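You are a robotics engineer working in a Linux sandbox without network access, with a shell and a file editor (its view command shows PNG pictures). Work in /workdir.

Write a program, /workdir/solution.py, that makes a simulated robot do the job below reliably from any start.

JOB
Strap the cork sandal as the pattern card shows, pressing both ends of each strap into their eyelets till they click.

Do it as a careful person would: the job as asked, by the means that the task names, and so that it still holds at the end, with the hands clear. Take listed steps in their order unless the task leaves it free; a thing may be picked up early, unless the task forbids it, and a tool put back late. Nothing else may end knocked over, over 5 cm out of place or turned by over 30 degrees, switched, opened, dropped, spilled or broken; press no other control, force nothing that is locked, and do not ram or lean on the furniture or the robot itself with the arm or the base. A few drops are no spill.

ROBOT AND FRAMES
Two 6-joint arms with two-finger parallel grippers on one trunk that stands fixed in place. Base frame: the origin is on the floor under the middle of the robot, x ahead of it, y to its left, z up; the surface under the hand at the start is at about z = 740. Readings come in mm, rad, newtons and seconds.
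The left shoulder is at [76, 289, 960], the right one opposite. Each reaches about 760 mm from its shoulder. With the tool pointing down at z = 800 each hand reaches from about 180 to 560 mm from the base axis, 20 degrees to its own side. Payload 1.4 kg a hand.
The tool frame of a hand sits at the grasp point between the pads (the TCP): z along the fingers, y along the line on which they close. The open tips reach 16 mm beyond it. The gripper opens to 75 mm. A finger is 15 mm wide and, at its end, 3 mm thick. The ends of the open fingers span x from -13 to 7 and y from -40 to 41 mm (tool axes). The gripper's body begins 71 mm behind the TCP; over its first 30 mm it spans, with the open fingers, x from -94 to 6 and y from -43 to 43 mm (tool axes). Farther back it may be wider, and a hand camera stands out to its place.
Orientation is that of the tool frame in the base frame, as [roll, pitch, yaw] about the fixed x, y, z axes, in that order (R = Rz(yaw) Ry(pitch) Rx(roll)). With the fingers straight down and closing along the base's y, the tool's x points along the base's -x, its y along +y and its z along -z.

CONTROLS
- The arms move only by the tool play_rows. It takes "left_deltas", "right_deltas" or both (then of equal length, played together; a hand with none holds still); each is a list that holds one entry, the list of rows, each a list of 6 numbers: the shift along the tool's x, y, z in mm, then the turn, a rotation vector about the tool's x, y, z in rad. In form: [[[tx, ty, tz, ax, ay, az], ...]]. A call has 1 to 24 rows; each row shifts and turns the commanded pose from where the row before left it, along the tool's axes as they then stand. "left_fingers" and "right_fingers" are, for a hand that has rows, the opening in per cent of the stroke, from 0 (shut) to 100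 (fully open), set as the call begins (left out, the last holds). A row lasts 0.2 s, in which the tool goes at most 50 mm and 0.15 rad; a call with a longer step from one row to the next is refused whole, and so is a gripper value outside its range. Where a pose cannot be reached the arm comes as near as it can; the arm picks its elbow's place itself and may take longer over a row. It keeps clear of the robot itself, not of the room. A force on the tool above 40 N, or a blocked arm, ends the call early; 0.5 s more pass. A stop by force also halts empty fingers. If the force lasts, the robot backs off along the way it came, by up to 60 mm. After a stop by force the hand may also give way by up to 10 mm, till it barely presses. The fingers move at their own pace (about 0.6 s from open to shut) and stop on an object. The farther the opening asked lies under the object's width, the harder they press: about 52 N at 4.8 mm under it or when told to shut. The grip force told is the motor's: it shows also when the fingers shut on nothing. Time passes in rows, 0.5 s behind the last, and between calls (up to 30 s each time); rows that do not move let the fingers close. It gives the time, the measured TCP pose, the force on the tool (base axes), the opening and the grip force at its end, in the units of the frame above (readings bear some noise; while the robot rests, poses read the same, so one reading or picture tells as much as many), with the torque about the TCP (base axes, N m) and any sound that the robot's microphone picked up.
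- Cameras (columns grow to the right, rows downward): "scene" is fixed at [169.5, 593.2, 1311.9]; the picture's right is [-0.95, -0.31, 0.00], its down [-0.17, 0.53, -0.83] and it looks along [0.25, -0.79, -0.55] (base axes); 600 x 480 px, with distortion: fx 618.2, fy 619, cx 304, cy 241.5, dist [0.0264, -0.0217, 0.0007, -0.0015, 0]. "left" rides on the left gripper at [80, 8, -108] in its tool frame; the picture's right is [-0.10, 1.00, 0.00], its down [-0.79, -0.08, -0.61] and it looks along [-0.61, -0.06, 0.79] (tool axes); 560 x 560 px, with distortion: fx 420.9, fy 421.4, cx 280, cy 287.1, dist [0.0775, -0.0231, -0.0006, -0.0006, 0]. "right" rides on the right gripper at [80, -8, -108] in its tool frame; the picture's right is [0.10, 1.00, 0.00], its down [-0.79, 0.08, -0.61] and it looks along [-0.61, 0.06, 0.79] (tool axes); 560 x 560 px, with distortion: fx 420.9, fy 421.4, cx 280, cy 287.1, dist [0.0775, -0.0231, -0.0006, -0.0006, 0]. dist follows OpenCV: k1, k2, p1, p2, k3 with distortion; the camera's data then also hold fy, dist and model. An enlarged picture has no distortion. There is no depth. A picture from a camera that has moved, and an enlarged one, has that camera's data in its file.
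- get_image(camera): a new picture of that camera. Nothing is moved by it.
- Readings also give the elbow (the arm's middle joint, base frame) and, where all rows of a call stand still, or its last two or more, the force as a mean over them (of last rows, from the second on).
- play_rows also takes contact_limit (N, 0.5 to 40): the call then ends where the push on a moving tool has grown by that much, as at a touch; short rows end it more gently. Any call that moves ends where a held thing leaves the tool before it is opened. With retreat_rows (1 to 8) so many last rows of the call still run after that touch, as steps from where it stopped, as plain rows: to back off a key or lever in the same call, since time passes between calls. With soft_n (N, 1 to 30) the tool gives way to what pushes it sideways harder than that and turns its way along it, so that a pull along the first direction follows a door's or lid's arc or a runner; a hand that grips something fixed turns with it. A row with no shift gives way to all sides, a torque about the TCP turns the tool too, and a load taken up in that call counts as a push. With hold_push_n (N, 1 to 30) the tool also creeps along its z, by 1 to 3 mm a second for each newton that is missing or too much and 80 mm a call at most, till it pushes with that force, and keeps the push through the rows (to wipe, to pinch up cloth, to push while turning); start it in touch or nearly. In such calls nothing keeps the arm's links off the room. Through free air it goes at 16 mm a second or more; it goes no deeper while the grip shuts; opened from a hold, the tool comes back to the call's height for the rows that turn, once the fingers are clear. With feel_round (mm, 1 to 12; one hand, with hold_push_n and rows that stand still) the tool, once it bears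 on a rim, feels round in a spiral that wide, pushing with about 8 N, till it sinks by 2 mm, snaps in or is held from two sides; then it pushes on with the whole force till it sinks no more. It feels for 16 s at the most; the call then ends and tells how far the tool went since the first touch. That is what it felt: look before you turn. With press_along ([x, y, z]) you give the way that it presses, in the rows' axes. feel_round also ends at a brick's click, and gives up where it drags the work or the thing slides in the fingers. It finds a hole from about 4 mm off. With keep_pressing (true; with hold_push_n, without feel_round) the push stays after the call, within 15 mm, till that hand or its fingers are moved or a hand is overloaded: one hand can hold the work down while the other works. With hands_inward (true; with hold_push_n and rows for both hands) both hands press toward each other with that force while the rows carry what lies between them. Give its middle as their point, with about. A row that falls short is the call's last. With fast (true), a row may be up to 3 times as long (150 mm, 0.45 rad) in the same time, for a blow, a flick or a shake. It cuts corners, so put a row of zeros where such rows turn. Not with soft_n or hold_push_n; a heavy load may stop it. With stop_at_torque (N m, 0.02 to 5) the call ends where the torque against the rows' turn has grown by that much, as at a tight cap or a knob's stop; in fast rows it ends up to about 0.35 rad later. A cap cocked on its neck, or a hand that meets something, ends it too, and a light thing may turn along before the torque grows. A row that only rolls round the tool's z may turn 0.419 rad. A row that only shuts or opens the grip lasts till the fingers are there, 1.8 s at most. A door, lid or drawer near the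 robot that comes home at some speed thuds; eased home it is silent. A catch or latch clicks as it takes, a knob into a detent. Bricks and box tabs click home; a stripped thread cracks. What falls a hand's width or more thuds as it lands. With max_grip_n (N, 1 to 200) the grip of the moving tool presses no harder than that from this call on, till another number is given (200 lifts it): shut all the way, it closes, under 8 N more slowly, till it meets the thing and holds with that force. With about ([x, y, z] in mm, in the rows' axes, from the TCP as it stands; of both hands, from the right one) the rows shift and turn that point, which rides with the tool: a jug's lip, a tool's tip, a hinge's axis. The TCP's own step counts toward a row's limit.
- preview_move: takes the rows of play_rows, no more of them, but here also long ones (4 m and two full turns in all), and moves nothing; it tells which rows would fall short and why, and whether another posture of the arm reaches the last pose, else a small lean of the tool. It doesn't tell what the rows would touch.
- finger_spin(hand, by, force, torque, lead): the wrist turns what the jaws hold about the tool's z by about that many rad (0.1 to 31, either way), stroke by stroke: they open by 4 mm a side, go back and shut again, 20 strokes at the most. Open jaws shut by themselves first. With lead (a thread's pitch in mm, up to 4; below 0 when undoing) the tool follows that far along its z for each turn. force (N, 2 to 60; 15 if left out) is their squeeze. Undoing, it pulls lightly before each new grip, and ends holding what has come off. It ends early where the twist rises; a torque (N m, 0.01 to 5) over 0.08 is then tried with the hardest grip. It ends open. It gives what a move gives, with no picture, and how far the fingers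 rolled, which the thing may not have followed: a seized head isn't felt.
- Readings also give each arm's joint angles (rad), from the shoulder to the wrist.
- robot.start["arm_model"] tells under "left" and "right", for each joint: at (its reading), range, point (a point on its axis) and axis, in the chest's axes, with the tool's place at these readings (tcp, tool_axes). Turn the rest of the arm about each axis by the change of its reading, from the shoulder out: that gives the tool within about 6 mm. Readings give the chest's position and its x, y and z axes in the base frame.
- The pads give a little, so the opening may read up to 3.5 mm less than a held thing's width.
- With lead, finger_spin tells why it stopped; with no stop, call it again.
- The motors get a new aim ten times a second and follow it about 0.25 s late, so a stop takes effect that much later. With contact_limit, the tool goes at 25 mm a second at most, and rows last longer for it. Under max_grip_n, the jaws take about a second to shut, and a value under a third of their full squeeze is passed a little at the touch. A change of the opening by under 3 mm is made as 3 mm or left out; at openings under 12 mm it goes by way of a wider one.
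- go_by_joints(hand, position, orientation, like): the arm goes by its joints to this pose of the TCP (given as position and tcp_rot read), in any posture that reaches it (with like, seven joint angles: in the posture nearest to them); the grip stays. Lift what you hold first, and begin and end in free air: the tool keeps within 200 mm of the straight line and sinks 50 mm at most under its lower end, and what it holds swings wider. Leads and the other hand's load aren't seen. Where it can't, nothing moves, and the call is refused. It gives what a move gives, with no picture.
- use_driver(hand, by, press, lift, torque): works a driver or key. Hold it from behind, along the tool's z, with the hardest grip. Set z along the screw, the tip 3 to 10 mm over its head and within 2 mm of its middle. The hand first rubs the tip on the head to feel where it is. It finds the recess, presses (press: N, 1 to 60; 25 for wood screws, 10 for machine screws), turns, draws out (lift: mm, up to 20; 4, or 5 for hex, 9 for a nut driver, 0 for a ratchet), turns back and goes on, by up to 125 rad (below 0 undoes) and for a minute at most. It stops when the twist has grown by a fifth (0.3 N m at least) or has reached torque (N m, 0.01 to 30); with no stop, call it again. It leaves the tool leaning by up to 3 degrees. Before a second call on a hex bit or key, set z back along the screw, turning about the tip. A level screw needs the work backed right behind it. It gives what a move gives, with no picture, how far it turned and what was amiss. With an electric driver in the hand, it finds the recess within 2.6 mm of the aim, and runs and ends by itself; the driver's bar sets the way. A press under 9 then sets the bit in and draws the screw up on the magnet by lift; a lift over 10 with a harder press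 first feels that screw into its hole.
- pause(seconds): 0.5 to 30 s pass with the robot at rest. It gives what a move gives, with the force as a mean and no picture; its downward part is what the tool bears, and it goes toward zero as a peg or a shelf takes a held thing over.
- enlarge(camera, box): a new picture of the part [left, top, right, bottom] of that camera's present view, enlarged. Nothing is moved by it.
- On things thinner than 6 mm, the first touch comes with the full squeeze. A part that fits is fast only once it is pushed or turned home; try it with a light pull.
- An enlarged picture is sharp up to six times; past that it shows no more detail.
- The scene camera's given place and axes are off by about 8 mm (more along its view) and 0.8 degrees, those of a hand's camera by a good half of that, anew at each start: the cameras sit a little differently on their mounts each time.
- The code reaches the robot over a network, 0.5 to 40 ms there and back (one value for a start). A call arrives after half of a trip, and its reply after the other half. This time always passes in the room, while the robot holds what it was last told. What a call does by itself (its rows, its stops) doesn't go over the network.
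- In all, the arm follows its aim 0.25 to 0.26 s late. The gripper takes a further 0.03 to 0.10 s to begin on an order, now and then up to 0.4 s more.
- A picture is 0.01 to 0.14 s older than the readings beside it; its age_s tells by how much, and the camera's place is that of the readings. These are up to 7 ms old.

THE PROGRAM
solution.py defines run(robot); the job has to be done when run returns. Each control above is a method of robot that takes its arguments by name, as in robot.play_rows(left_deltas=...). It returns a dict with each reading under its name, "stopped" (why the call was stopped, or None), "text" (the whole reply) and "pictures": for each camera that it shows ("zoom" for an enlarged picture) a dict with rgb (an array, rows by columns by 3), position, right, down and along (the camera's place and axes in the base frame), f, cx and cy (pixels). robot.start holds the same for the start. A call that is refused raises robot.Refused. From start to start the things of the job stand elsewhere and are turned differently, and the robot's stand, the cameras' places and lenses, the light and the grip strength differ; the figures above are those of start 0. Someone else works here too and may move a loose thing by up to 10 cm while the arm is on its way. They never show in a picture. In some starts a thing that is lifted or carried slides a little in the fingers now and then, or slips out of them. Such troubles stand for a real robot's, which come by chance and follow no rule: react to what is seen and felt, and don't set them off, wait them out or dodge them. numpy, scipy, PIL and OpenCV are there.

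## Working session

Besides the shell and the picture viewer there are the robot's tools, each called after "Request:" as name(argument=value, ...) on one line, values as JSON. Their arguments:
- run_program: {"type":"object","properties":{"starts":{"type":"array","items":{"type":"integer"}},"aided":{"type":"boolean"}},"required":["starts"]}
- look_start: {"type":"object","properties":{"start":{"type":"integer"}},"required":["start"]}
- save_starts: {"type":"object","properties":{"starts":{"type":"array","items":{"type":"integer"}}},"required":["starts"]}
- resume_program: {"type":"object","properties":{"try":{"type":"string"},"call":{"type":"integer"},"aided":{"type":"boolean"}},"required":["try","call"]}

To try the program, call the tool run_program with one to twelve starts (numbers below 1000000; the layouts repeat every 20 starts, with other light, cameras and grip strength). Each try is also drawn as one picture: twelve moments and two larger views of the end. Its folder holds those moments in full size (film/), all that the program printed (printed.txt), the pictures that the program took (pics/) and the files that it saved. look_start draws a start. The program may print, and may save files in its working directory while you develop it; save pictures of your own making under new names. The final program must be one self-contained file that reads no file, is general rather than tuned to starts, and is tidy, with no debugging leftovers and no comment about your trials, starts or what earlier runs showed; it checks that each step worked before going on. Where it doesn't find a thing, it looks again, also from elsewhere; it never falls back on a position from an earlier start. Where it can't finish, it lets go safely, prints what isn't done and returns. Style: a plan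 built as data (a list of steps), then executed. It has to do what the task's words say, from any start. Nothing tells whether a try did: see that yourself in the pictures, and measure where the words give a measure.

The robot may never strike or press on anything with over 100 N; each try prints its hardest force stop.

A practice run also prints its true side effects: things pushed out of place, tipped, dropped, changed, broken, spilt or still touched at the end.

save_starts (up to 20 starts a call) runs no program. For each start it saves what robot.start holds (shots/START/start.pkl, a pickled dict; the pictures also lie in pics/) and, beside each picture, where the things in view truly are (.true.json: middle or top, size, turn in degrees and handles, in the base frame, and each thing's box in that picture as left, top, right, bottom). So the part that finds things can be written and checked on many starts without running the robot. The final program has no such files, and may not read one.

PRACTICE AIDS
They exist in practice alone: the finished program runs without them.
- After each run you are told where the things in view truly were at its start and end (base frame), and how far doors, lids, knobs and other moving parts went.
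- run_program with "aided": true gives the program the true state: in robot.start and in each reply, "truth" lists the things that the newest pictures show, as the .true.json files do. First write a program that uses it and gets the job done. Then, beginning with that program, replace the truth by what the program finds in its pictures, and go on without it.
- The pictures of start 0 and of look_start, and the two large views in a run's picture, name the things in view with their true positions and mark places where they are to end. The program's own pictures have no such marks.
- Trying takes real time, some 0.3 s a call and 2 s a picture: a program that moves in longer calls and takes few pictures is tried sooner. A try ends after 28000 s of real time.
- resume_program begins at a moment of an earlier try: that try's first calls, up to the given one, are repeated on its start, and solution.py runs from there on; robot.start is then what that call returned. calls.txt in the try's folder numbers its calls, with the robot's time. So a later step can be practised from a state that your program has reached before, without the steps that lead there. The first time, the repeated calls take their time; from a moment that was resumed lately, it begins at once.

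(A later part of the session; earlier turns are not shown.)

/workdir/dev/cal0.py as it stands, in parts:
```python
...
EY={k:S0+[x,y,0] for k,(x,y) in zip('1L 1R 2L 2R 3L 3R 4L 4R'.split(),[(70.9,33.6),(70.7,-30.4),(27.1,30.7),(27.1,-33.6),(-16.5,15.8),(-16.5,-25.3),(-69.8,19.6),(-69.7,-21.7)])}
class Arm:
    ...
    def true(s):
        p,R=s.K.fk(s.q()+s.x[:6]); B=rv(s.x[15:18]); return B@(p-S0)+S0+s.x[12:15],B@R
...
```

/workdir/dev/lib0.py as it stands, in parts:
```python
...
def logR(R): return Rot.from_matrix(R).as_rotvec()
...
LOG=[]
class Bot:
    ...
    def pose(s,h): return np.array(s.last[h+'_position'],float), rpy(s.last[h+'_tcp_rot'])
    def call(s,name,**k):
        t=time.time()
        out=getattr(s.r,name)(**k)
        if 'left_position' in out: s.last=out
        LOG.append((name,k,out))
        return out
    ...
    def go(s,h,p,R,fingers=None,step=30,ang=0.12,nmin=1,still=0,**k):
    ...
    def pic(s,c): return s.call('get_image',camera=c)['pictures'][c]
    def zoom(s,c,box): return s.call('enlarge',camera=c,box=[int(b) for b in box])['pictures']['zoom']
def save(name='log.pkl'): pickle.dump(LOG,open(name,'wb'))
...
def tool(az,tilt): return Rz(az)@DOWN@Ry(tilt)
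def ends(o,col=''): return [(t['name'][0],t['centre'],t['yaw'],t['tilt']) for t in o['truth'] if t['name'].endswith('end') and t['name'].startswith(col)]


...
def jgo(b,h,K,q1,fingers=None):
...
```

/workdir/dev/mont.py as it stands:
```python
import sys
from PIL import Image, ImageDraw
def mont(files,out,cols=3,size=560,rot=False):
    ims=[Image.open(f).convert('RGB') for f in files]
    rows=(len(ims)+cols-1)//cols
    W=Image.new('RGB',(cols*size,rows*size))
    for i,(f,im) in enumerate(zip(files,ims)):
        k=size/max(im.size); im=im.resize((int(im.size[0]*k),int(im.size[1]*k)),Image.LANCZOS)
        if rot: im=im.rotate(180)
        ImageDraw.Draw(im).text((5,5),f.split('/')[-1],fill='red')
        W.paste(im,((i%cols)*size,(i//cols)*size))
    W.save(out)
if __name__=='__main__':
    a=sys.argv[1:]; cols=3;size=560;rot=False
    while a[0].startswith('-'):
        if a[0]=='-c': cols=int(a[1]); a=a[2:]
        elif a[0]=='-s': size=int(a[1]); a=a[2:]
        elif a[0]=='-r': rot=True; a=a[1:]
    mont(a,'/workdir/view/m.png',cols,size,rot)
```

View /workdir/start0/pics/000_scene.png

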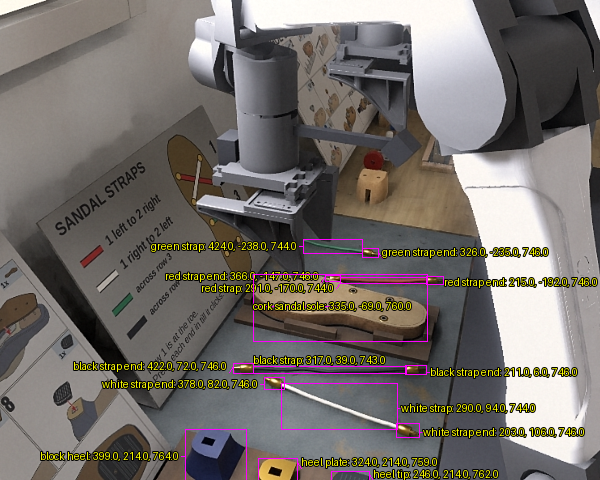

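```bash
cd /workdir && ls runs/007_start0 runs/007_start0/pics runs/006_start0/pics && cat runs/007_start0/printed.txt | head -60 && python3 dev/mont.py -s 420 -c 4 runs/007_start0/pics/*.png runs/006_start0/pics/*zoom*.png
```

```text
runs/006_start0/pics:
000_left.json
000_left.png
000_right.json
000_right.png
000_scene.json
000_scene.png
004_zoom.json
004_zoom.png
007_right.json
007_right.png
010_zoom.json
010_zoom.png
013_zoom.json
013_zoom.png
015_zoom.json
015_zoom.png
018_left.json
018_left.png
022_right.json
022_right.png
023_zoom.json
023_zoom.png
026_zoom.json
026_zoom.png
029_left.json
029_left.png
032_scene.json
032_scene.png

runs/007_start0:
calls.txt
film
film.png
log.pkl
pics
printed.txt
solution.py

runs/007_start0/pics:
000_left.json
000_left.png
000_right.json
000_right.png
000_scene.json
000_scene.png
012_zoom.json
012_zoom.png
014_zoom.json
014_zoom.png
017_left.json
017_left.png
021_right.json
021_right.png
022_zoom.json
022_zoom.png
025_zoom.json
025_zoom.png
028_left.json
028_left.png
031_scene.json
031_scene.png
r err [-0.3  0.   0. ] F [0.8, 0.5, 4.1] w 29.7 t 6.3
r err [-0.7  0.1 -0.1] F [-0.3, 0.2, 2.8] w 29.7 t 7.2
   true err [-0.5  0.  -0.2] [0.  0.3 0. ]
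r err [-0.9 -0.2 -1. ] F [-2.3, -0.9, 3.7] w 29.7 t 7.9
r err [ 0.1 -0.5 -1. ] F [0.6, 0.1, -3.1] w 29.7 t 8.8
   true err [ 1.  -0.3  0.1] [-0.   0.1 -0.1]
STOP stopped in row 4 (right hand): the force on the tool changed by as much as was asked; the commanded pose now lies on the row's line, as far along as the tool got
r err [-0.7 -0.1  9. ] F [1.4, 0.6, -1.1] w 29.7 t 10.2
   true err [-0.7 -0.   8.8] [-0.2  0.3  0.1]
r err [ 1.4  0.8 -0.1] F [0.3, -0.2, -3.3] w 29.7 t 10.9
[0.65075924 0.82565924 7.15786171]
r err [ 0.9 -0.2  0. ] F [1.7, 0.6, -0.6] w 10.4 t 12.6
r err [ 0.5 -1.2 -1.9] F [-0.9, -1.3, -3.1] w 10.4 t 14.0
   true err [ 0.5 -1.2 -1.9] [ 0.2 -0.3  0.1]
[('r', [288.0, -32.0, 866.0], -97.0, 36), ('r', [366.0, -99.0, 888.0], -172.0, 2)]
r err [ 1.6 -1.8 -0.2] F [-0.3, -0.1, 2.4] w 10.4 t 21.1
r err [ 1.6 -2.3  0.1] F [0.4, -0.8, 2.0] w 10.4 t 22.0
   true err [-0.1 -0.5  0.3] [ 0.   0.1 -0.2]
[('r', [301.0, -32.0, 760.0], -103.0, 29), ('r', [366.0, -98.0, 794.0], -171.0, 1)] [ 362.1 -102.6  772. ]
t: 40.0
 ['t: 40.0', 'the right tool went since the first touch: [0.4, 2.4, -7.4]'] [-3.2, -2.2, 10.9] [ 0.20271567  3.99223553 -2.47768536]
[('r', [298.0, 18.0, 748.0], -138.0, 61), ('r', [367.0, -95.0, 781.0], -175.0, 53)] [ 362.1 -102.6  772. ]
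r err [ 0.9  0.2 -0.1] F [-1.8, 1.2, 10.7] w 22.7 t 41.5
r err [ -1.4  -3.9 -16.2] F [3.8, -0.4, -3.4] w 22.7 t 42.9
   true err [ -1.5  -4.4 -16. ] [-5.8  0.4 -0.6]
[('r', [297.0, 19.0, 746.0], -142.0, 69), ('r', [375.0, -98.0, 778.0], -178.0, 74)]
[('r', [297.0, 19.0, 746.0], -142.0, 69), ('r', [375.0, -98.0, 778.0], -178.0, 74)]
```

View /workdir/view/m.png

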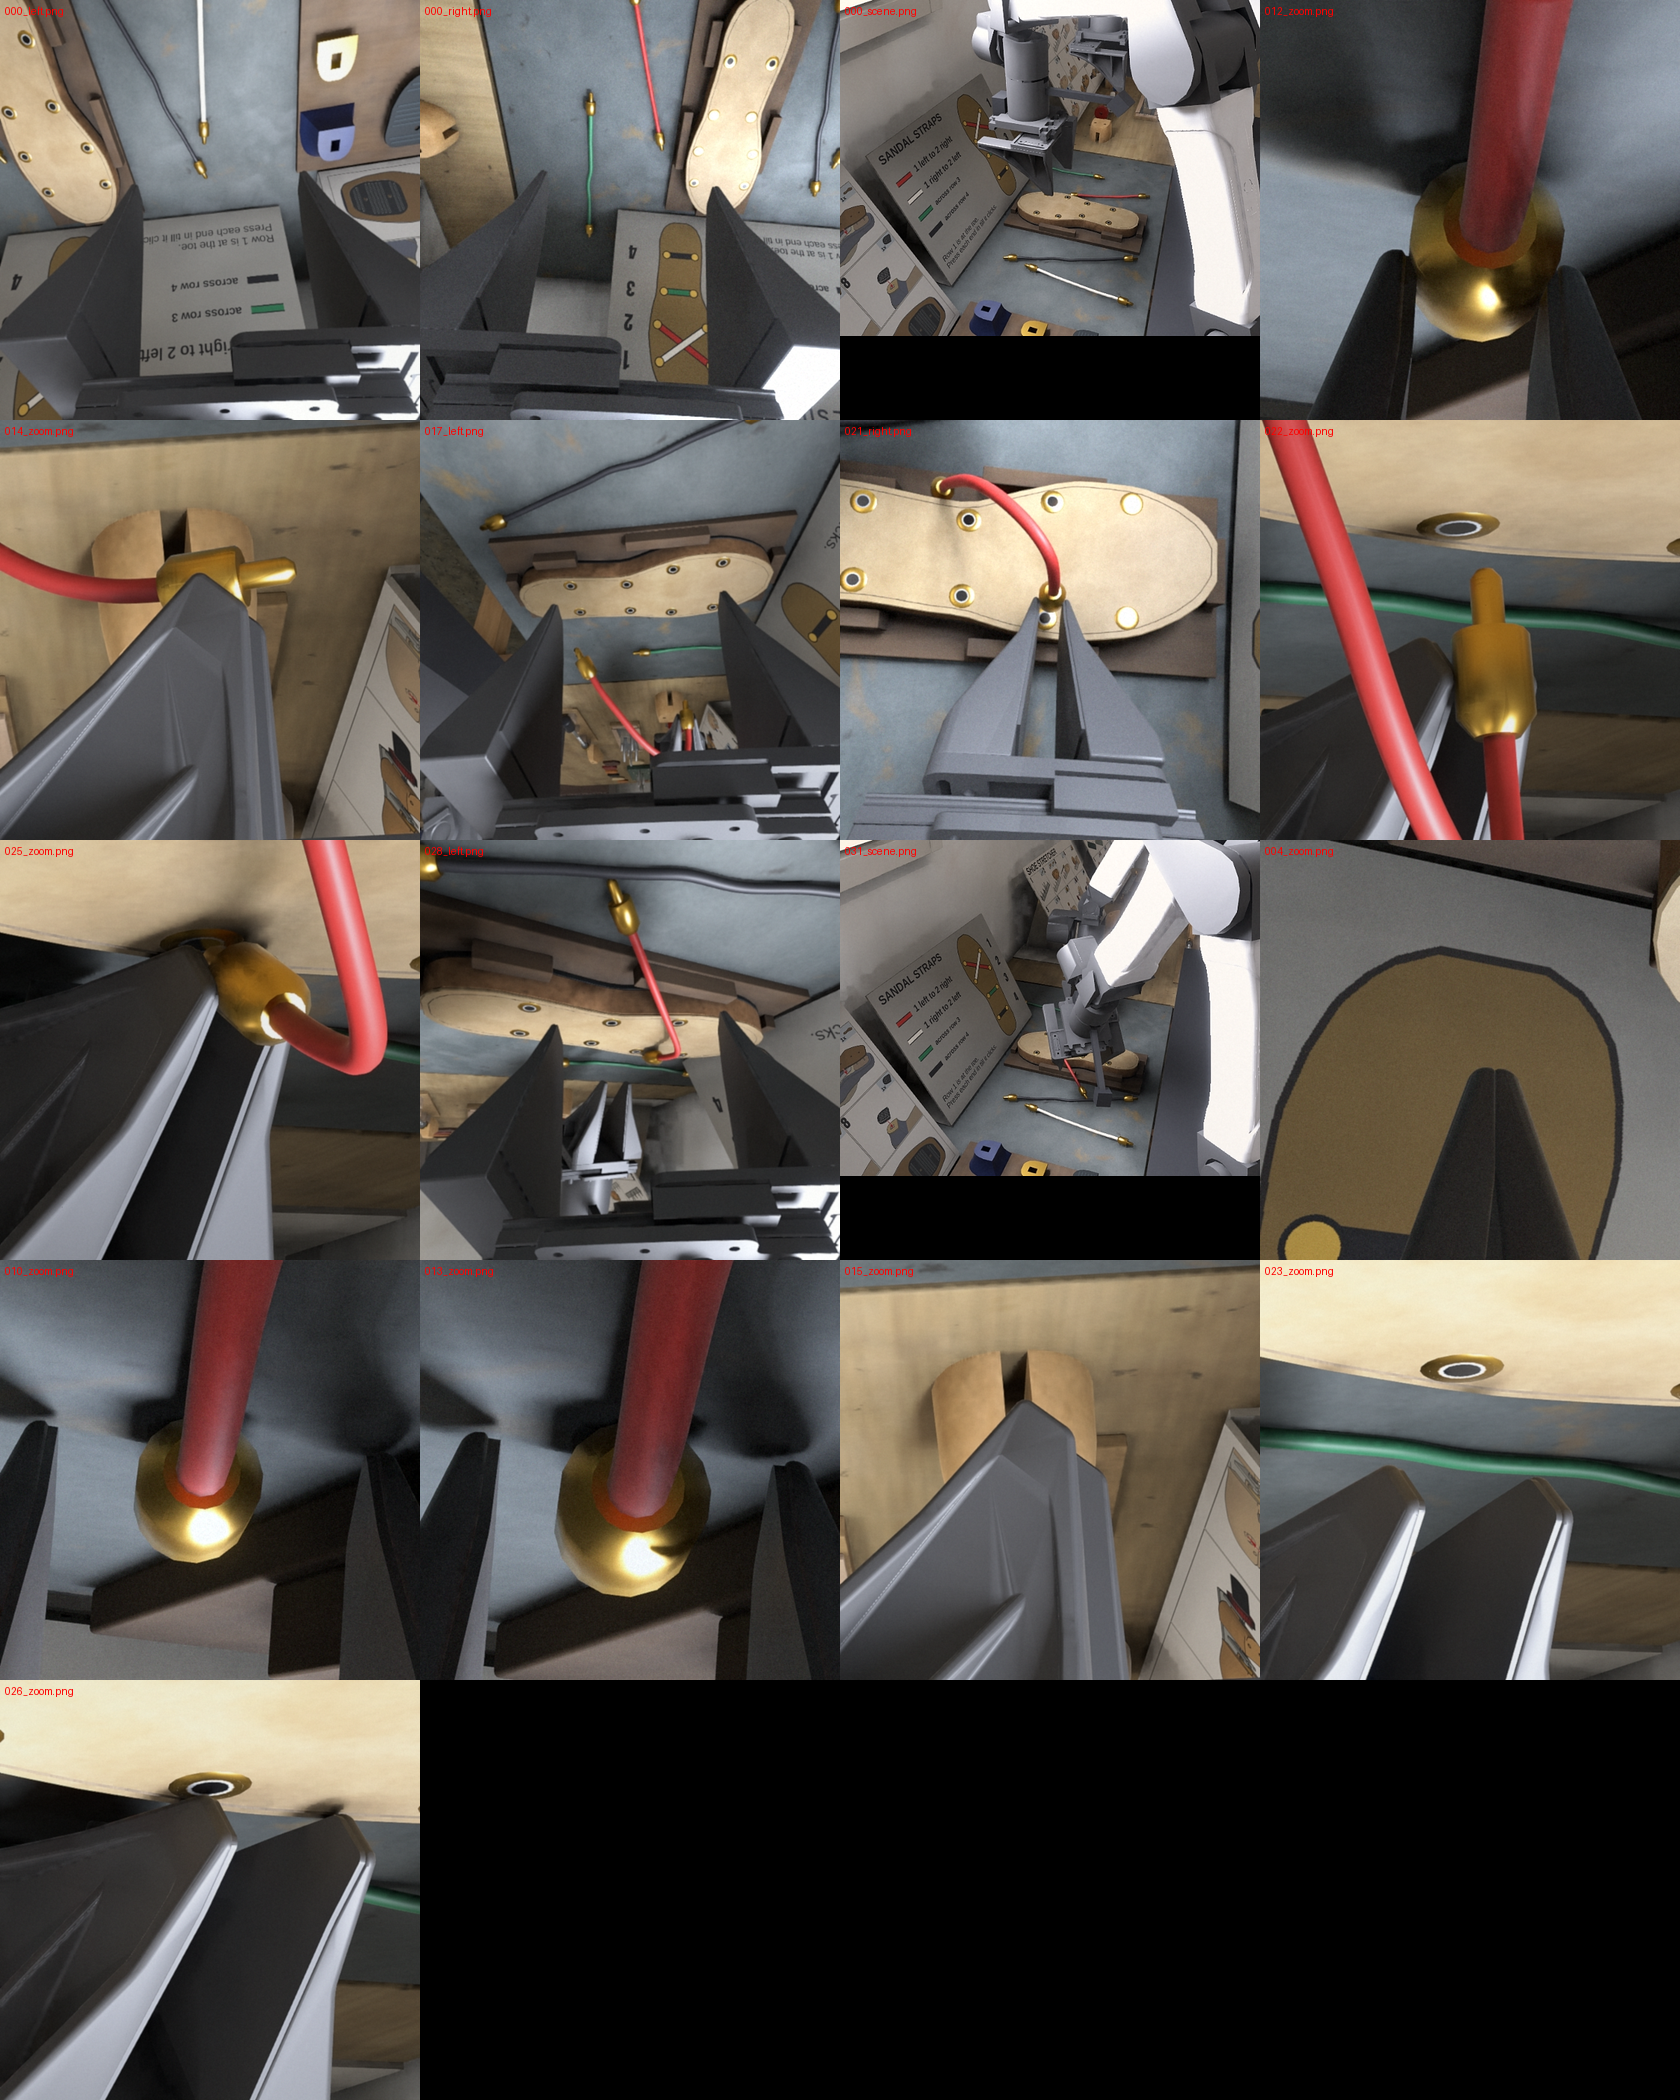

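```bash
cd /workdir && cat > dev/e7.py <<'EOF'
def extra(o): return [l for l in o['text'].split('\n') if not l.startswith(('left','right','chest','t:','truth'))]
def run(robot):
    b=Bot(robot); L=Arm(b,'left',robot.start); A=Arm(b,'right',robot.start)
    L.jgo([330,60,900],tool(-90,-20))
    a=np.array([np.cos(np.radians(17)),np.sin(np.radians(17)),0]); c=np.array([366,-147,746.])-7*a
    R=tool(17,-45); p=c-R@[3.1,0,12.1]+np.array([-.29,.96,0])*-2
    A.jgo(p+[0,0,70],R,fingers=40)
    A.go(p+[0,0,25],R,fix=1)
    A.go(p+[0,0,8],R,fix=1); A.go(p+[0,0,1.8],R,step=3,fix=1); print(A.true()[0]-p)
    b.go('right',*b.cmd['right'],fingers=0,still=4); A.zoom(c,50)
    A.go(p+[0,0,120],R); L.zoom(c+[0,0,120],50)
    R=tool(-90,45); e=EY['2R']; p=e+[0,0,0.6+10]-R@[3.1,0,12.1]
    A.jgo(p+[0,0,110],R); b.pic('left'); print(ends(LOG[-1][2],'red'))
    L.jgo([300,10,815],tool(-60,-35))
    A.go(p+[0,0,16],R,fix=1); b.pic('right'); E=ends(LOG[-1][2],'red'); print(E,e); L.zoom(e+[0,0,15],50)
    m=min(E,key=lambda t:np.linalg.norm(np.array(t[1])-e)); d=e+[0,0,18]-m[1]; p=A.true()[0]+d
    A.go(p,R,fix=2); b.pic('right'); print(ends(LOG[-1][2],'red'),e); L.zoom(e+[0,0,15],50); A.zoom(e,60)
    for i in range(24):
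        c,C=b.cmd['right']; t=A.true()[0]
        o=b.go('right',c+[0,0,-1]+0.5*(p-t)*[1,1,0],C,still=2)
        t,T=A.true(); print(i,np.round(t-p,1),np.round(np.degrees(logR(T@R.T)),1),o.get('right_mean force'),extra(o))
        if i%3==2: L.zoom(e+[0,0,10],50); print(ends(LOG[-1][2],'red'))
        if o['stopped'] or abs(o['right_force'][2])>30: break
    L.zoom(e+[0,0,15],50); print(ends(LOG[-1][2],'red'),e)
    b.go('right',*b.pose('right'))
    b.go('right',*b.cmd['right'],fingers=30,still=3)
    A.go(p+[0,-40,30],tool(-90,30)); b.pic('left'); print(ends(LOG[-1][2],'red'))
    b.call('pause',seconds=10); b.pic('scene'); print(ends(LOG[-1][2],'red'))
    save()
EOF
cat dev/lib0.py dev/cal0.py dev/e7.py > solution.py
```

```text
(no output)
```

Request:
run_program(starts=[0], aided=true)

```text
start 0: the program ran to its end; ended at 66 s after 64 calls; force stops 0; side effects: none; picture: runs/009_start0/film.png
truly, at the start (base frame, mm): red strap middle [291.0, -170.0, 744.0]; red strap end middle [215.0, -192.0, 746.0], turned -73.0 degrees; red strap end middle [366.0, -147.0, 746.0], turned -73.0 degrees; white strap middle [290.0, 94.0, 744.0]; white strap end middle [203.0, 106.0, 746.0], turned -98.0 degrees; white strap end middle [378.0, 82.0, 746.0], turned -98.0 degrees; green strap middle [424.0, -238.0, 744.0]; green strap end middle [326.0, -235.0, 746.0], turned -92.0 degrees; green strap end middle [522.0, -240.0, 746.0], turned -92.0 degrees; black strap middle [317.0, 39.0, 743.0]; black strap end middle [211.0, 6.0, 746.0], turned -73.0 degrees; black strap end middle [422.0, 72.0, 746.0], turned -73.0 degrees; heel plate middle [324.0, 214.0, 759.0], turned 180.0 degrees; heel tip middle [246.0, 214.0, 762.0], turned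 180.0 degrees; block heel middle [399.0, 214.0, 764.0], turned 180.0 degrees; cork sandal sole middle [335.0, -69.0, 760.0], turned 0.0 degrees
truly, at the end (base frame, mm): red strap middle [315.0, -62.0, 781.0]; red strap end middle [277.0, -3.0, 749.0], turned -88.0 degrees; red strap end middle [363.0, -112.0, 778.0], turned 172.0 degrees; white strap middle [290.0, 94.0, 744.0]; white strap end middle [203.0, 106.0, 746.0], turned -98.0 degrees; white strap end middle [378.0, 82.0, 746.0], turned -98.0 degrees; green strap middle [424.0, -238.0, 744.0]; green strap end middle [326.0, -235.0, 746.0], turned -92.0 degrees; green strap end middle [522.0, -240.0, 746.0], turned -92.0 degrees; black strap middle [317.0, 39.0, 743.0]; black strap end middle [211.0, 6.0, 746.0], turned -73.0 degrees; black strap end middle [422.0, 72.0, 746.0], turned -73.0 degrees; cork sandal sole middle [335.0, -69.0, 760.0], turned 0.0 degrees; heel plate middle [324.0, 214.0, 759.0], turned 180.0 degrees; heel tip middle [246.0, 214.0, 762.0], turned 180.0 degrees; block heel middle [399.0, 214.0, 764.0], turned 180.0 degrees
 4. ] F [-1.1, 0.5, 5.9] w 10.6 t 37.4
10 [ 0.6  0.5 -5.9] [ 1.6  0.2 -0.2] [-1.38, -0.13, 5.66] []
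r err [0.2 2.3 4.9] F [-2.8, -0.9, 4.9] w 10.6 t 38.5
11 [ 0.5  0.9 -6. ] [ 2.   0.2 -0.2] [-2.69, -0.57, 6.31] []
[('r', [291.0, -32.0, 759.0], -100.0, 38), ('r', [363.0, -101.0, 785.0], -170.0, 1)]
r err [0.4 2.7 5.9] F [-2.4, -0.5, 6.0] w 10.6 t 39.7
12 [ 0.5  0.9 -6. ] [ 2.   0.2 -0.2] [-2.18, -0.15, 5.9] []
r err [0.4 3.3 6.8] F [-1.6, -0.9, 6.8] w 10.6 t 40.8
13 [ 0.2  1.  -6.1] [ 2.3  0.3 -0.1] [-1.32, -0.59, 6.17] []
r err [0.5 3.9 7.6] F [-1.1, -0.6, 7.7] w 10.6 t 41.9
14 [ 0.2  1.1 -6.3] [ 2.4  0.3 -0.1] [-1.61, -0.94, 6.88] []
[('r', [292.0, -32.0, 759.0], -100.0, 38), ('r', [363.0, -101.0, 785.0], -170.0, 2)]
r err [0.7 3.7 8.4] F [-0.3, -0.8, 6.0] w 10.6 t 43.1
15 [ 0.3  0.4 -6.4] [ 2.8  0.1 -0. ] [-0.13, -0.22, 6.5] []
r err [0.9 3.9 9.2] F [-2.2, -0.7, 7.0] w 10.6 t 44.2
16 [ 0.4  0.4 -6.6] [ 3.1 -0.  -0.1] [-2.1, -0.61, 7.38] []
r err [0.7 4.5 9.9] F [-0.2, -2.8, 9.6] w 10.6 t 45.3
17 [ 0.   0.9 -6.9] [3.2 0.1 0.1] [-0.82, -2.92, 9.21] []
[('r', [292.0, -32.0, 759.0], -100.0, 38), ('r', [363.0, -101.0, 785.0], -170.0, 3)]
r err [ 0.7  4.9 10.8] F [0.0, -1.8, 7.2] w 10.6 t 46.5
18 [ 0.   0.8 -7. ] [3.4 0.1 0.1] [-0.94, -1.69, 8.58] []
r err [ 0.5  4.8 11.5] F [-2.2, -0.9, 8.5] w 10.6 t 47.6
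19 [-0.2  0.3 -7.3] [3.8 0.1 0.1] [-2.29, -1.1, 8.79] []
r err [ 0.8  5.7 12.3] F [-3.5, -4.1, 9.5] w 10.6 t 48.7
20 [ 0.2  1.1 -7.5] [4.1 0.2 0.2] [-3.28, -3.57, 10.57] []
[('r', [293.0, -32.0, 759.0], -100.0, 38), ('r', [363.0, -100.0, 785.0], -169.0, 3)]
r err [ 0.9  5.7 13. ] F [-1.8, -1.0, 9.6] w 10.6 t 49.9
21 [ 0.2  0.5 -7.7] [4.4 0.1 0.2] [-2.0, -1.14, 9.86] []
r err [ 0.9  5.8 13.9] F [-1.9, -1.6, 9.7] w 10.6 t 51.0
22 [ 0.1  0.5 -7.8] [4.7 0.1 0.3] [-2.89, -1.87, 10.19] []
r err [ 1.   6.2 14.7] F [-2.9, -2.7, 10.6] w 10.6 t 52.1
23 [ 0.2  0.6 -8. ] [5.  0.2 0.2] [-3.24, -2.72, 11.37] []
[('r', [293.0, -32.0, 759.0], -100.0, 38), ('r', [363.0, -101.0, 785.0], -169.0, 4)]
[('r', [293.0, -32.0, 759.0], -100.0, 38), ('r', [363.0, -101.0, 785.0], -169.0, 4)] [ 362.1 -102.6  772. ]
r err [-0.1  1.2  2.2] F [1.0, -1.9, 0.3] w 10.6 t 52.9
r err [0.  1.5 2. ] F [-1.4, -0.5, 1.4] w 22.7 t 54.4
r err [-0.4  2.   0.2] F [-0.4, -0.5, -2.5] w 22.7 t 55.6
   true err [-0.3  1.9  0.2] [0.2 0.3 0.1]
[('r', [277.0, -3.0, 749.0], -88.0, 59), ('r', [363.0, -112.0, 778.0], 172.0, 60)]
[('r', [277.0, -3.0, 749.0], -88.0, 59), ('r', [363.0, -112.0, 778.0], 172.0, 60)]
```

```bash
cd /workdir && head -60 runs/009_start0/printed.txt && python3 dev/mont.py -s 420 -c 4 runs/009_start0/pics/*zoom.png
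```

```text
r err [-0.4  0.1 -0.1] F [0.6, 0.1, 3.8] w 29.7 t 6.2
r err [-0.7  0.5 -0.5] F [0.1, -0.3, 2.8] w 29.7 t 7.2
   true err [-0.3  0.4 -0.4] [ 0. -0.  0.]
r err [-0.2 -0.6 -0.6] F [-0.7, -0.5, 4.4] w 29.7 t 7.9
r err [-0.3 -1.  -1.8] F [0.8, -0.1, -2.2] w 29.7 t 8.8
   true err [-0.2 -0.4 -1.1] [-0.   0.  -0.1]
r err [-0.3 -0.4  0.1] F [-0.9, -0.9, 3.2] w 29.7 t 9.9
r err [-1.2 -0.1 -0.4] F [-1.5, -1.7, 3.9] w 29.7 t 10.9
   true err [-0.8  0.2 -0.5] [-0.1  0.1  0.1]
[-0.8457195   0.22603441  1.322581  ]
r err [-0.5 -0.9 -0.3] F [0.7, -0.2, 3.1] w 10.6 t 12.6
r err [-0.2  0.1 -1.2] F [1.0, -1.0, -4.1] w 10.6 t 14.1
   true err [-0.2  0.  -1.2] [-0.2 -0.  -0. ]
[('r', [277.0, -56.0, 864.0], -80.0, 35), ('r', [364.0, -104.0, 887.0], -169.0, 2)]
r err [ 0.1 -1.6 -0.5] F [-0.9, 0.3, 1.4] w 10.6 t 21.3
r err [ 0.1 -1.6 -1.4] F [-0.2, -0.4, 1.1] w 10.6 t 22.2
   true err [ 0.  -0.  -0.9] [-0.2 -0.3  0.2]
[('r', [293.0, -33.0, 768.0], -102.0, 38), ('r', [366.0, -104.0, 792.0], -169.0, 1)] [ 362.1 -102.6  772. ]
r err [ 0.2 -1.4 -0.5] F [0.3, -1.1, 1.8] w 10.6 t 23.0
r err [-0.9 -1.3 -1. ] F [-0.6, -0.3, -1.8] w 10.6 t 23.9
r err [ 0.1 -0.5 -0.6] F [-0.8, -0.4, 1.0] w 10.6 t 24.9
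   true err [1.  0.8 0.4] [-0.1 -0.2 -0.2]
[('r', [294.0, -32.0, 762.0], -102.0, 36), ('r', [364.0, -102.0, 790.0], -170.0, 1)] [ 362.1 -102.6  772. ]
r err [ 0.3 -0.3 -0.5] F [-1.4, -1.1, 1.8] w 10.6 t 26.1
0 [ 0.7  0.6 -0.5] [-0.2 -0.  -0.1] [-0.78, -0.47, 2.24] []
r err [-0.4 -0.1 -0.1] F [0.8, -1.0, 2.5] w 10.6 t 27.2
1 [-0.3  0.5 -1.1] [-0.2  0.  -0.1] [-0.05, -0.51, 2.72] []
r err [-0.7  0.1  0.1] F [0.4, -2.0, 3.0] w 10.6 t 28.3
2 [-0.5  0.5 -1.9] [-0.2  0.  -0.1] [0.31, -1.23, 2.17] []
[('r', [293.0, -32.0, 759.0], -102.0, 35), ('r', [362.0, -102.0, 788.0], -170.0, 1)]
r err [-1.  -0.3  0. ] F [-0.4, 0.2, 2.6] w 10.6 t 29.5
3 [-0.5 -0.2 -3. ] [-0.2  0.1 -0.3] [-1.26, -0.12, 1.98] []
r err [-1.  -0.1  0.2] F [-2.9, -0.3, 2.1] w 10.6 t 30.6
4 [-0.3  0.1 -3.8] [-0.2  0.1 -0.2] [-2.65, 0.4, 2.02] []
r err [-0.9 -0.7  0.1] F [-3.0, -0.3, 2.9] w 10.6 t 31.7
5 [-0.  -0.5 -4.8] [-0.2  0.3 -0.3] [-2.73, -0.13, 2.1] []
[('r', [291.0, -32.0, 759.0], -102.0, 37), ('r', [362.0, -102.0, 785.0], -170.0, 1)]
r err [-0.8 -0.3  1. ] F [-3.5, -0.4, 2.6] w 10.6 t 32.9
6 [ 0.1  0.2 -4.9] [ 0.1  0.3 -0.2] [-3.62, -0.17, 3.6] []
r err [-0.5  0.5  1.4] F [-1.3, -0.2, 4.5] w 10.6 t 34.0
7 [ 0.3  0.9 -5.5] [ 0.6  0.2 -0.1] [-1.09, -0.62, 4.38] []
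r err [-0.5  1.   2.3] F [-2.2, -0.7, 5.2] w 10.6 t 35.1
8 [ 0.2  0.9 -5.6] [ 0.9  0.3 -0.1] [-2.06, -0.26, 4.76] []
[('r', [291.0, -32.0, 759.0], -101.0, 37), ('r', [363.0, -101.0, 785.0], -170.0, 1)]
r err [-0.4  1.9  3.1] F [-2.5, -1.1, 5.6] w 10.6 t 36.3
9 [ 0.1  1.4 -5.8] [ 1.3  0.3 -0. ] [-2.16, -1.06, 5.61] []
r err [0.  1.7 4. ] F [-1.1, 0.5, 5.9] w 10.6 t 37.4
10 [ 0.6  0.5 -5.9] [ 1.6  0.2 -0.2] [-1.38, -0.13, 5.66] []
r err [0.2 2.3 4.9] F [-2.8, -0.9, 4.9] w 10.6 t 38.5
11 [ 0.5  0.9 -6. ] [ 2.   0.2 -0.2] [-2.69, -0.57, 6.31] []
[('r', [291.0, -32.0, 759.0], -100.0, 38), ('r', [363.0, -101.0, 785.0], -170.0, 1)]
r err [0.4 2.7 5.9] F [-2.4, -0.5, 6.0] w 10.6 t 39.7
12 [ 0.5  0.9 -6. ] [ 2.   0.2 -0.2] [-2.18, -0.15, 5.9] []
r err [0.4 3.3 6.8] F [-1.6, -0.9, 6.8] w 10.6 t 40.8
13 [ 0.2  1.  -6.1] [ 2.3  0.3 -0.1] [-1.32, -0.59, 6.17] []
r err [0.5 3.9 7.6] F [-1.1, -0.6, 7.7] w 10.6 t 41.9
14 [ 0.2  1.1 -6.3] [ 2.4  0.3 -0.1] [-1.61, -0.94, 6.88] []
[('r', [292.0, -32.0, 759.0], -100.0, 38), ('r', [363.0, -101.0, 785.0], -170.0, 2)]
r err [0.7 3.7 8.4] F [-0.3, -0.8, 6.0] w 10.6 t 43.1
15 [ 0.3  0.4 -6.4] [ 2.8  0.1 -0. ] [-0.13, -0.22, 6.5] []
```

View /workdir/view/m.png

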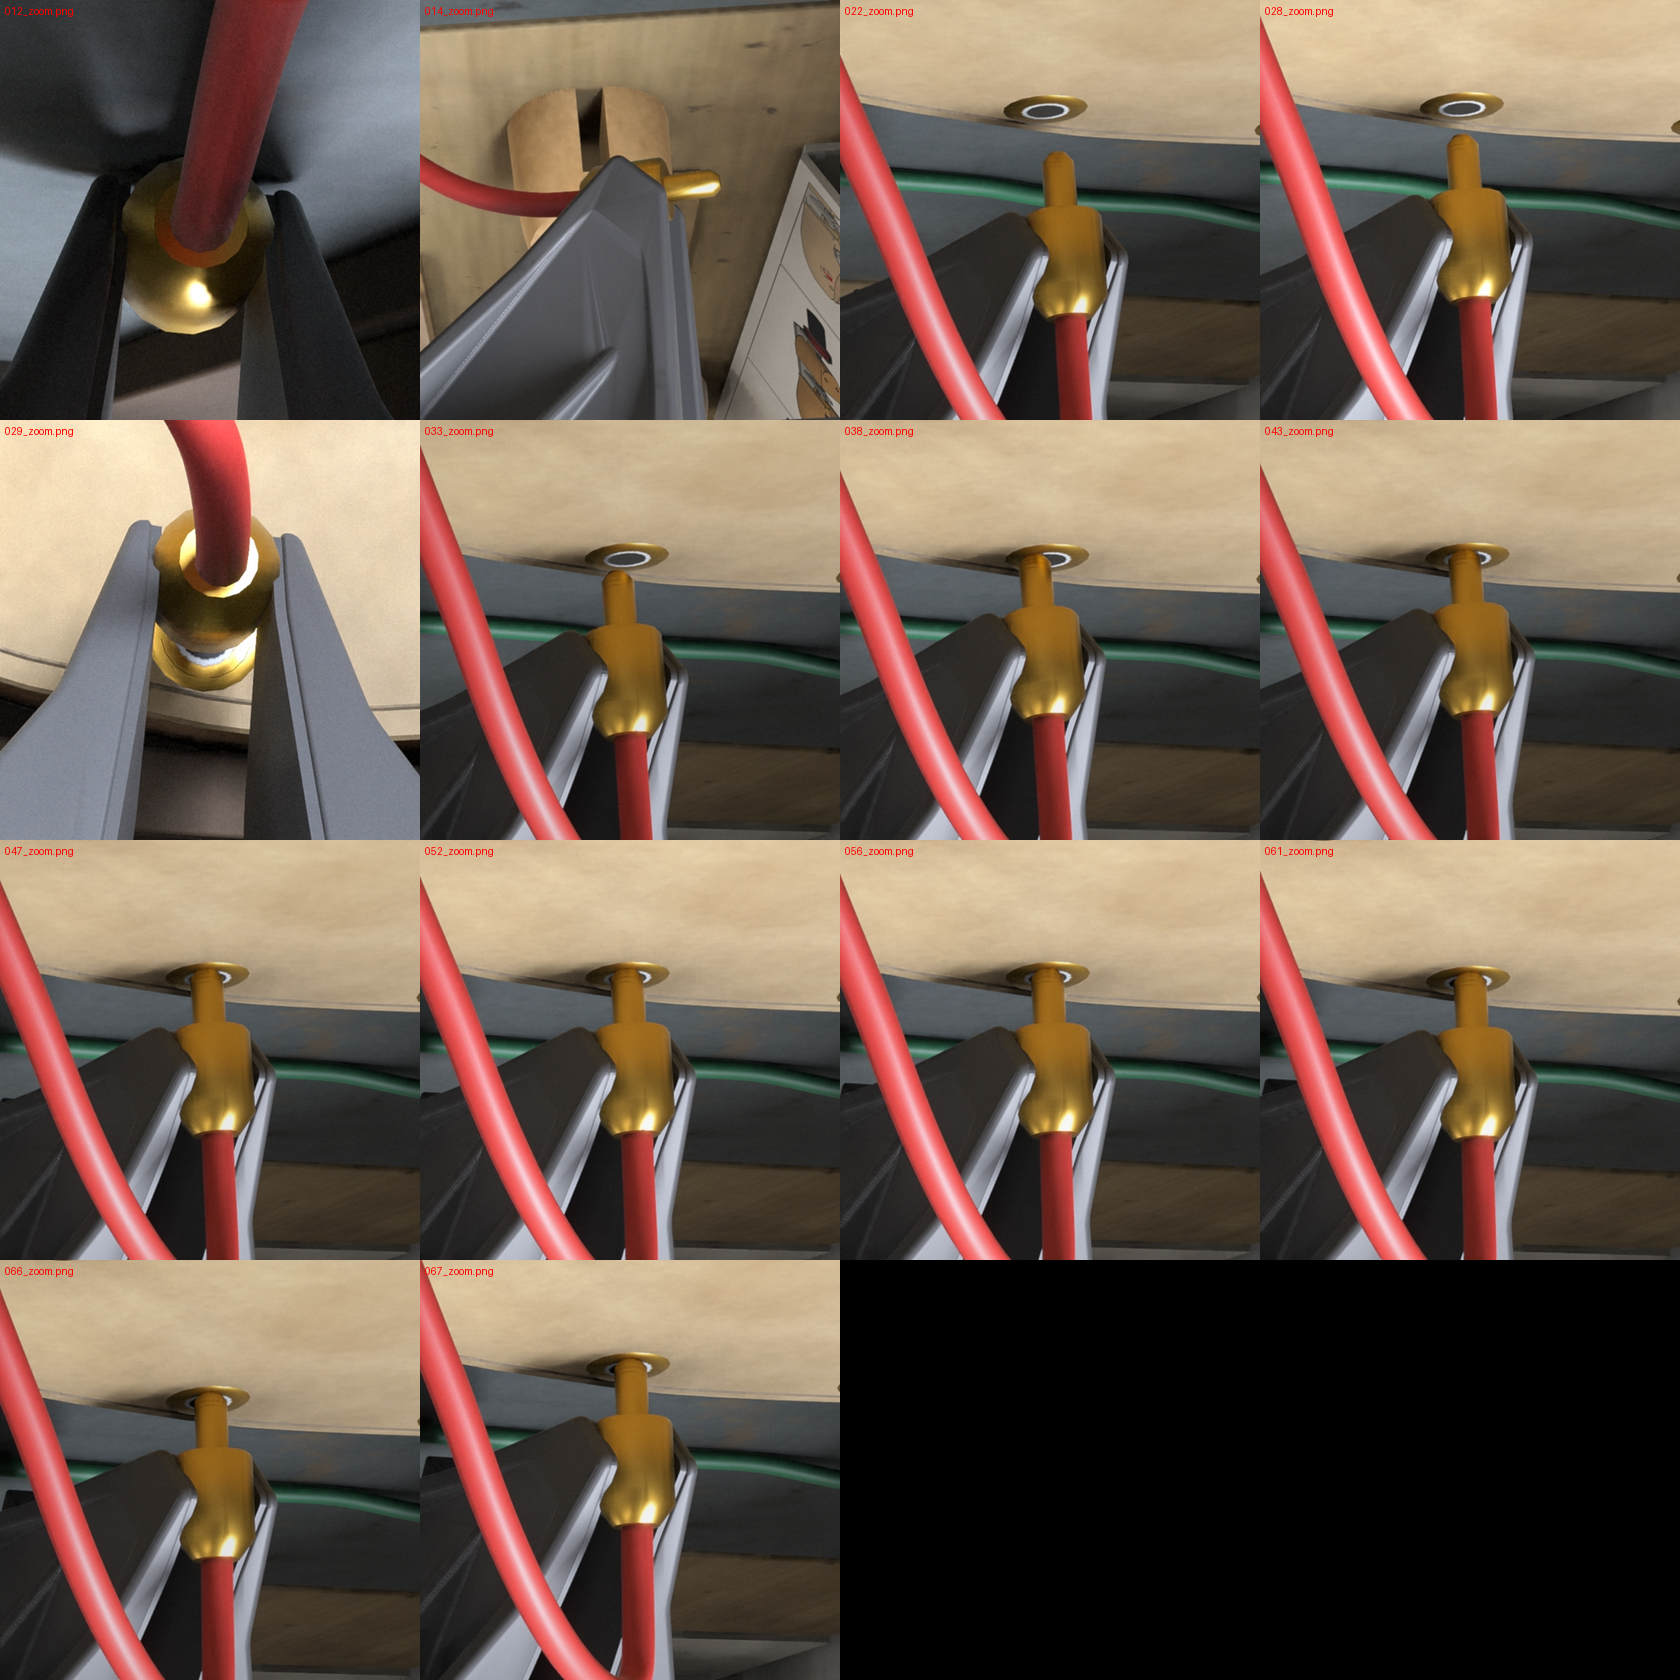

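```bash
cd /workdir && cut -c1-150 runs/009_start0/calls.txt | sed -n 1,45p; python3 -c "
import pickle
s=pickle.load(open('shots/0/start.pkl','rb'))
print(s['arm_model']); print(s['chest position'],s['chest axes'])
open('dev/am0.py','w').write('ST='+repr({k:s[k] for k in ('arm_model','chest position','chest axes')})+'\n')
"
```

```text
1 3.0 s play_rows
2 5.3 s play_rows
3 6.2 s play_rows
4 7.2 s play_rows
5 7.9 s play_rows
6 8.8 s play_rows
7 9.9 s play_rows
8 10.9 s play_rows
9 12.6 s play_rows
10 12.6 s enlarge
11 14.1 s play_rows
12 14.2 s enlarge
13 18.4 s play_rows
14 18.4 s get_image
15 20.0 s play_rows
16 21.3 s play_rows
17 22.2 s play_rows
18 22.2 s get_image
19 22.3 s enlarge
20 23.0 s play_rows
21 23.9 s play_rows
22 24.9 s play_rows
23 24.9 s get_image
24 24.9 s enlarge
25 24.9 s enlarge
26 26.1 s play_rows
27 27.2 s play_rows
28 28.3 s play_rows
29 28.3 s enlarge
30 29.5 s play_rows
31 30.6 s play_rows
32 31.7 s play_rows
33 31.7 s enlarge
34 32.9 s play_rows
35 34.0 s play_rows
36 35.1 s play_rows
37 35.1 s enlarge
38 36.3 s play_rows
39 37.4 s play_rows
40 38.5 s play_rows
41 38.5 s enlarge
42 39.7 s play_rows
43 40.8 s play_rows
44 41.9 s play_rows
45 41.9 s enlarge
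{'left': {'at': [0.60545, 0.38729, 0.0, 1.39818, 1.35036, 1.56416, 0.60057], 'range': [[-2.58309, 3.01942], [-1.53589, 2.05949], [0.0, 0.0], [0.03491, 3.05433], [-1.53589, 1.53589], [0.03491, 3.10669], [-2.05949, 2.05949]], 'point': [[60.0, 300.0, -40.9], [76.4, 288.6, 0.0], [76.4, 288.6, 0.0], [158.4, 231.8, 244.4], [365.8, 88.3, 250.8], [398.6, 65.6, 177.1], [366.1, 87.8, 141.5]], 'axis': [[0.0, 0.0, -1.0], [0.5692, 0.8222, 0.0], [0.0, 0.0, 0.0], [0.5692, 0.8222, 0.0], [0.5692, 0.8222, 0.0], [0.8222, -0.5692, 0.0057], [-0.0009, 0.0087, 1.0]], 'slides': [False, False, False, False, False, False, False], 'tcp': [322.3, 86.9, 10.5], 'tool_axes': [[-1.0, 0.0049, -0.0009], [0.0049, 1.0, -0.0087], [0.0009, -0.0087, -1.0]]}, 'right': {'at': [0.41277, 0.05969, 0.0, 1.62019, 1.45787, 1.56556, 0.40858], 'range': [[-2.58309, 3.01942], [-1.53589, 2.05949], [0.0, 0.0], [0.03491, 3.05433], [-1.53589, 1.53589], [0.03491, 3.10669], [-2.05949, 2.05949]], 'point': [[60.0, -300.0, -40.9], [78.3, -292.0, 0.0], [78.3, -292.0, 0.0], [92.7, -285.6, 263.5], [321.8, -185.3, 296.5], [358.3, -169.4, 222.7], [322.1, -185.0, 187.2]], 'axis': [[0.0, 0.0, 1.0], [-0.4011, 0.916, 0.0], [0.0, 0.0, 0.0], [-0.4011, 0.916, 0.0], [-0.4011, 0.916, 0.0], [-0.916, -0.4011, -0.0039], [0.0015, 0.0063, -1.0]], 'slides': [False, False, False, False, False, False, False], 'tcp': [278.3, -184.4, 56.2], 'tool_axes': [[-1.0, -0.0042, -0.0016], [-0.0042, 1.0, 0.0063], [0.0015, 0.0063, -1.0]]}}
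[-0.1, -0.0, 959.8] [[1.0, 0.0, 0.0], [0.0, 1.0, 0.0], [0.0, 0.0, 1.0]]
```

```bash
cd /workdir && cat > dev/e8.py <<'EOF'
def extra(o): return [l for l in o['text'].split('\n') if not l.startswith(('left','right','chest','t:','truth'))]
def run(robot):
    b=Bot(robot); L=Arm(b,'left',ST); A=Arm(b,'right',ST); e=EY['2R']
    p,_=A.true(); R=tool(-90,45); b.cmd['right']=(b.cmd['right'][0]+[0.7,-0.1,-0.1],b.cmd['right'][1])
    L.jgo([270,-40,800],tool(-30,-25))
    L.zoom(e+[0,0,10],45); print(ends(LOG[-1][2],'red'))
    for i in range(22):
        c,C=b.cmd['right']; t=A.true()[0]
        d=[0,0,-1] if i<6 else [0,-0.5,0] if i<14 else [0,0,-1]
        o=b.go('right',c+d,C,still=2)
        t,T=A.true(); print(i,np.round(t-p,1),np.round(np.degrees(logR(T@R.T)),1),o.get('right_mean force'),extra(o))
        if i%2==1: L.zoom(e+[0,0,10],45); print(ends(LOG[-1][2],'red'))
        if o['stopped'] or abs(o['right_force'][2])>30: break
    save()
EOF
cat dev/lib0.py dev/am0.py dev/cal0.py dev/e8.py > solution.py
```

```text
(no output)
```

Request:
resume_program(try="runs/009_start0", call=28, aided=true)

```text
start 0: the program ran to its end; ended at 55 s after 35 calls; force stops 0; side effects: sa red strap b is still touched; picture: runs/010_start0/film.png
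truly, at the start (base frame, mm): red strap middle [291.0, -170.0, 744.0]; red strap end middle [215.0, -192.0, 746.0], turned -73.0 degrees; red strap end middle [366.0, -147.0, 746.0], turned -73.0 degrees; white strap middle [290.0, 94.0, 744.0]; white strap end middle [203.0, 106.0, 746.0], turned -98.0 degrees; white strap end middle [378.0, 82.0, 746.0], turned -98.0 degrees; green strap middle [424.0, -238.0, 744.0]; green strap end middle [326.0, -235.0, 746.0], turned -92.0 degrees; green strap end middle [522.0, -240.0, 746.0], turned -92.0 degrees; black strap middle [317.0, 39.0, 743.0]; black strap end middle [211.0, 6.0, 746.0], turned -73.0 degrees; black strap end middle [422.0, 72.0, 746.0], turned -73.0 degrees; heel plate middle [324.0, 214.0, 759.0], turned 180.0 degrees; heel tip middle [246.0, 214.0, 762.0], turned 180.0 degrees; block heel middle [399.0, 214.0, 764.0], turned 180.0 degrees; cork sandal sole middle [335.0, -69.0, 760.0], turned 0.0 degrees
truly, at the end (base frame, mm): red strap middle [334.0, -72.0, 803.0]; red strap end middle [293.0, -31.0, 759.0], turned -102.0 degrees; red strap end middle [364.0, -103.0, 782.0], turned -170.0 degrees; white strap middle [290.0, 94.0, 744.0]; white strap end middle [203.0, 106.0, 746.0], turned -98.0 degrees; white strap end middle [378.0, 82.0, 746.0], turned -98.0 degrees; green strap middle [424.0, -238.0, 744.0]; green strap end middle [522.0, -240.0, 746.0], turned -92.0 degrees; black strap middle [317.0, 39.0, 743.0]; black strap end middle [211.0, 6.0, 746.0], turned -73.0 degrees; black strap end middle [422.0, 72.0, 746.0], turned -73.0 degrees; cork sandal sole middle [335.0, -69.0, 760.0], turned 0.0 degrees; pattern card middle [559.0, -20.0, 860.0], turned -92.0 degrees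; heel tip middle [246.0, 214.0, 762.0], turned 180.0 degrees; heel plate middle [324.0, 214.0, 759.0], turned 180.0 degrees; block heel middle [399.0, 214.0, 764.0], turned 180.0 degrees
102.0, 784.0], -170.0, 1)]
r err [1.3 0.4 1.5] F [-1.8, -0.6, 5.1] w 10.6 t 37.9
6 [ 2.  -0.2 -4.5] [ 0.5 -0.1 -0.2] [-1.64, -1.48, 4.97] []
r err [1.3 0.9 1.5] F [-1.0, -1.4, 5.2] w 10.6 t 39.0
7 [ 2.  -0.2 -4.5] [ 0.5 -0.1 -0.2] [-1.25, -1.77, 5.0] []
[('r', [292.0, -31.0, 759.0], -102.0, 39), ('r', [364.0, -102.0, 784.0], -170.0, 1)]
r err [1.8 0.5 1.9] F [-2.9, 1.3, 2.8] w 10.6 t 40.2
8 [ 2.5 -1.  -4.1] [ 0.6 -0.1 -0.2] [-2.56, 0.63, 2.43] []
r err [1.8 1.  1.9] F [-1.8, -0.1, 3.1] w 10.6 t 41.3
9 [ 2.5 -1.  -4.1] [ 0.6 -0.1 -0.2] [-2.12, 0.22, 2.47] []
[('r', [292.0, -31.0, 759.0], -102.0, 39), ('r', [364.0, -102.0, 784.0], -170.0, 1)]
r err [1.8 1.5 1.9] F [-1.8, 0.7, 2.1] w 10.6 t 42.4
10 [ 2.5 -1.  -4.1] [ 0.6 -0.1 -0.2] [-1.77, 0.01, 2.91] []
r err [2.2 1.1 1.9] F [0.1, 1.4, 0.7] w 10.6 t 43.6
11 [ 2.9 -1.9 -4.1] [ 0.6 -0.3 -0.4] [-0.3, 1.1, 0.92] []
[('r', [292.0, -31.0, 759.0], -102.0, 39), ('r', [364.0, -102.0, 784.0], -170.0, 1)]
r err [2.4 1.1 2.1] F [-1.1, 1.6, 2.0] w 10.6 t 44.7
12 [ 3.1 -2.4 -3.9] [ 0.6 -0.3 -0.3] [-2.13, 2.15, 1.59] []
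r err [2.1 1.8 2. ] F [1.9, 0.4, 1.8] w 10.6 t 45.9
13 [ 2.8 -2.2 -4. ] [ 0.6 -0.5 -0.2] [1.21, 1.08, 2.45] []
[('r', [292.0, -31.0, 759.0], -102.0, 38), ('r', [364.0, -102.0, 784.0], -170.0, 1)]
r err [2.1 1.8 3. ] F [1.3, 1.4, 2.7] w 10.6 t 47.0
14 [ 2.8 -2.2 -4. ] [ 0.6 -0.5 -0.2] [1.35, 1.3, 1.85] []
r err [2.3 1.6 3.5] F [-1.6, 1.2, 3.6] w 10.6 t 48.2
15 [ 3.  -2.4 -4.5] [ 0.9 -0.4 -0.2] [-2.59, 1.53, 3.18] []
[('r', [293.0, -31.0, 759.0], -102.0, 38), ('r', [364.0, -102.0, 784.0], -169.0, 0)]
r err [2.2 2.1 4.2] F [-2.4, 1.3, 3.0] w 10.6 t 49.3
16 [ 2.9 -1.9 -4.8] [ 1.  -0.2 -0.1] [-3.12, 0.35, 4.33] []
r err [2.  2.3 4.8] F [-3.2, 1.1, 4.3] w 10.6 t 50.4
17 [ 2.7 -1.7 -5.1] [ 1.2 -0.  -0.2] [-3.33, -0.21, 4.77] []
[('r', [293.0, -31.0, 759.0], -102.0, 39), ('r', [364.0, -102.0, 783.0], -170.0, 0)]
r err [1.9 1.6 5.4] F [0.2, 1.1, 5.8] w 10.6 t 51.6
18 [ 2.6 -2.4 -5.5] [ 1.5 -0.1 -0.1] [0.09, 0.42, 5.3] []
r err [1.8 2.5 5.8] F [-2.5, -0.4, 7.2] w 10.6 t 52.7
19 [ 2.6 -1.5 -6.1] [1.8 0.  0. ] [-2.91, -0.37, 6.2] []
[('r', [293.0, -31.0, 759.0], -102.0, 39), ('r', [364.0, -103.0, 783.0], -170.0, 1)]
r err [1.7 2.6 6.7] F [-1.3, 0.3, 6.5] w 10.6 t 53.9
20 [ 2.5 -1.4 -6.2] [1.9 0.  0. ] [-1.74, -0.54, 6.22] []
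r err [1.3 2.8 7.6] F [-1.7, -0.5, 6.6] w 10.6 t 55.0
21 [ 2.1 -1.2 -6.3] [2.  0.1 0. ] [-1.85, -1.23, 6.82] []
[('r', [293.0, -31.0, 759.0], -102.0, 39), ('r', [364.0, -103.0, 782.0], -170.0, 1)]
```

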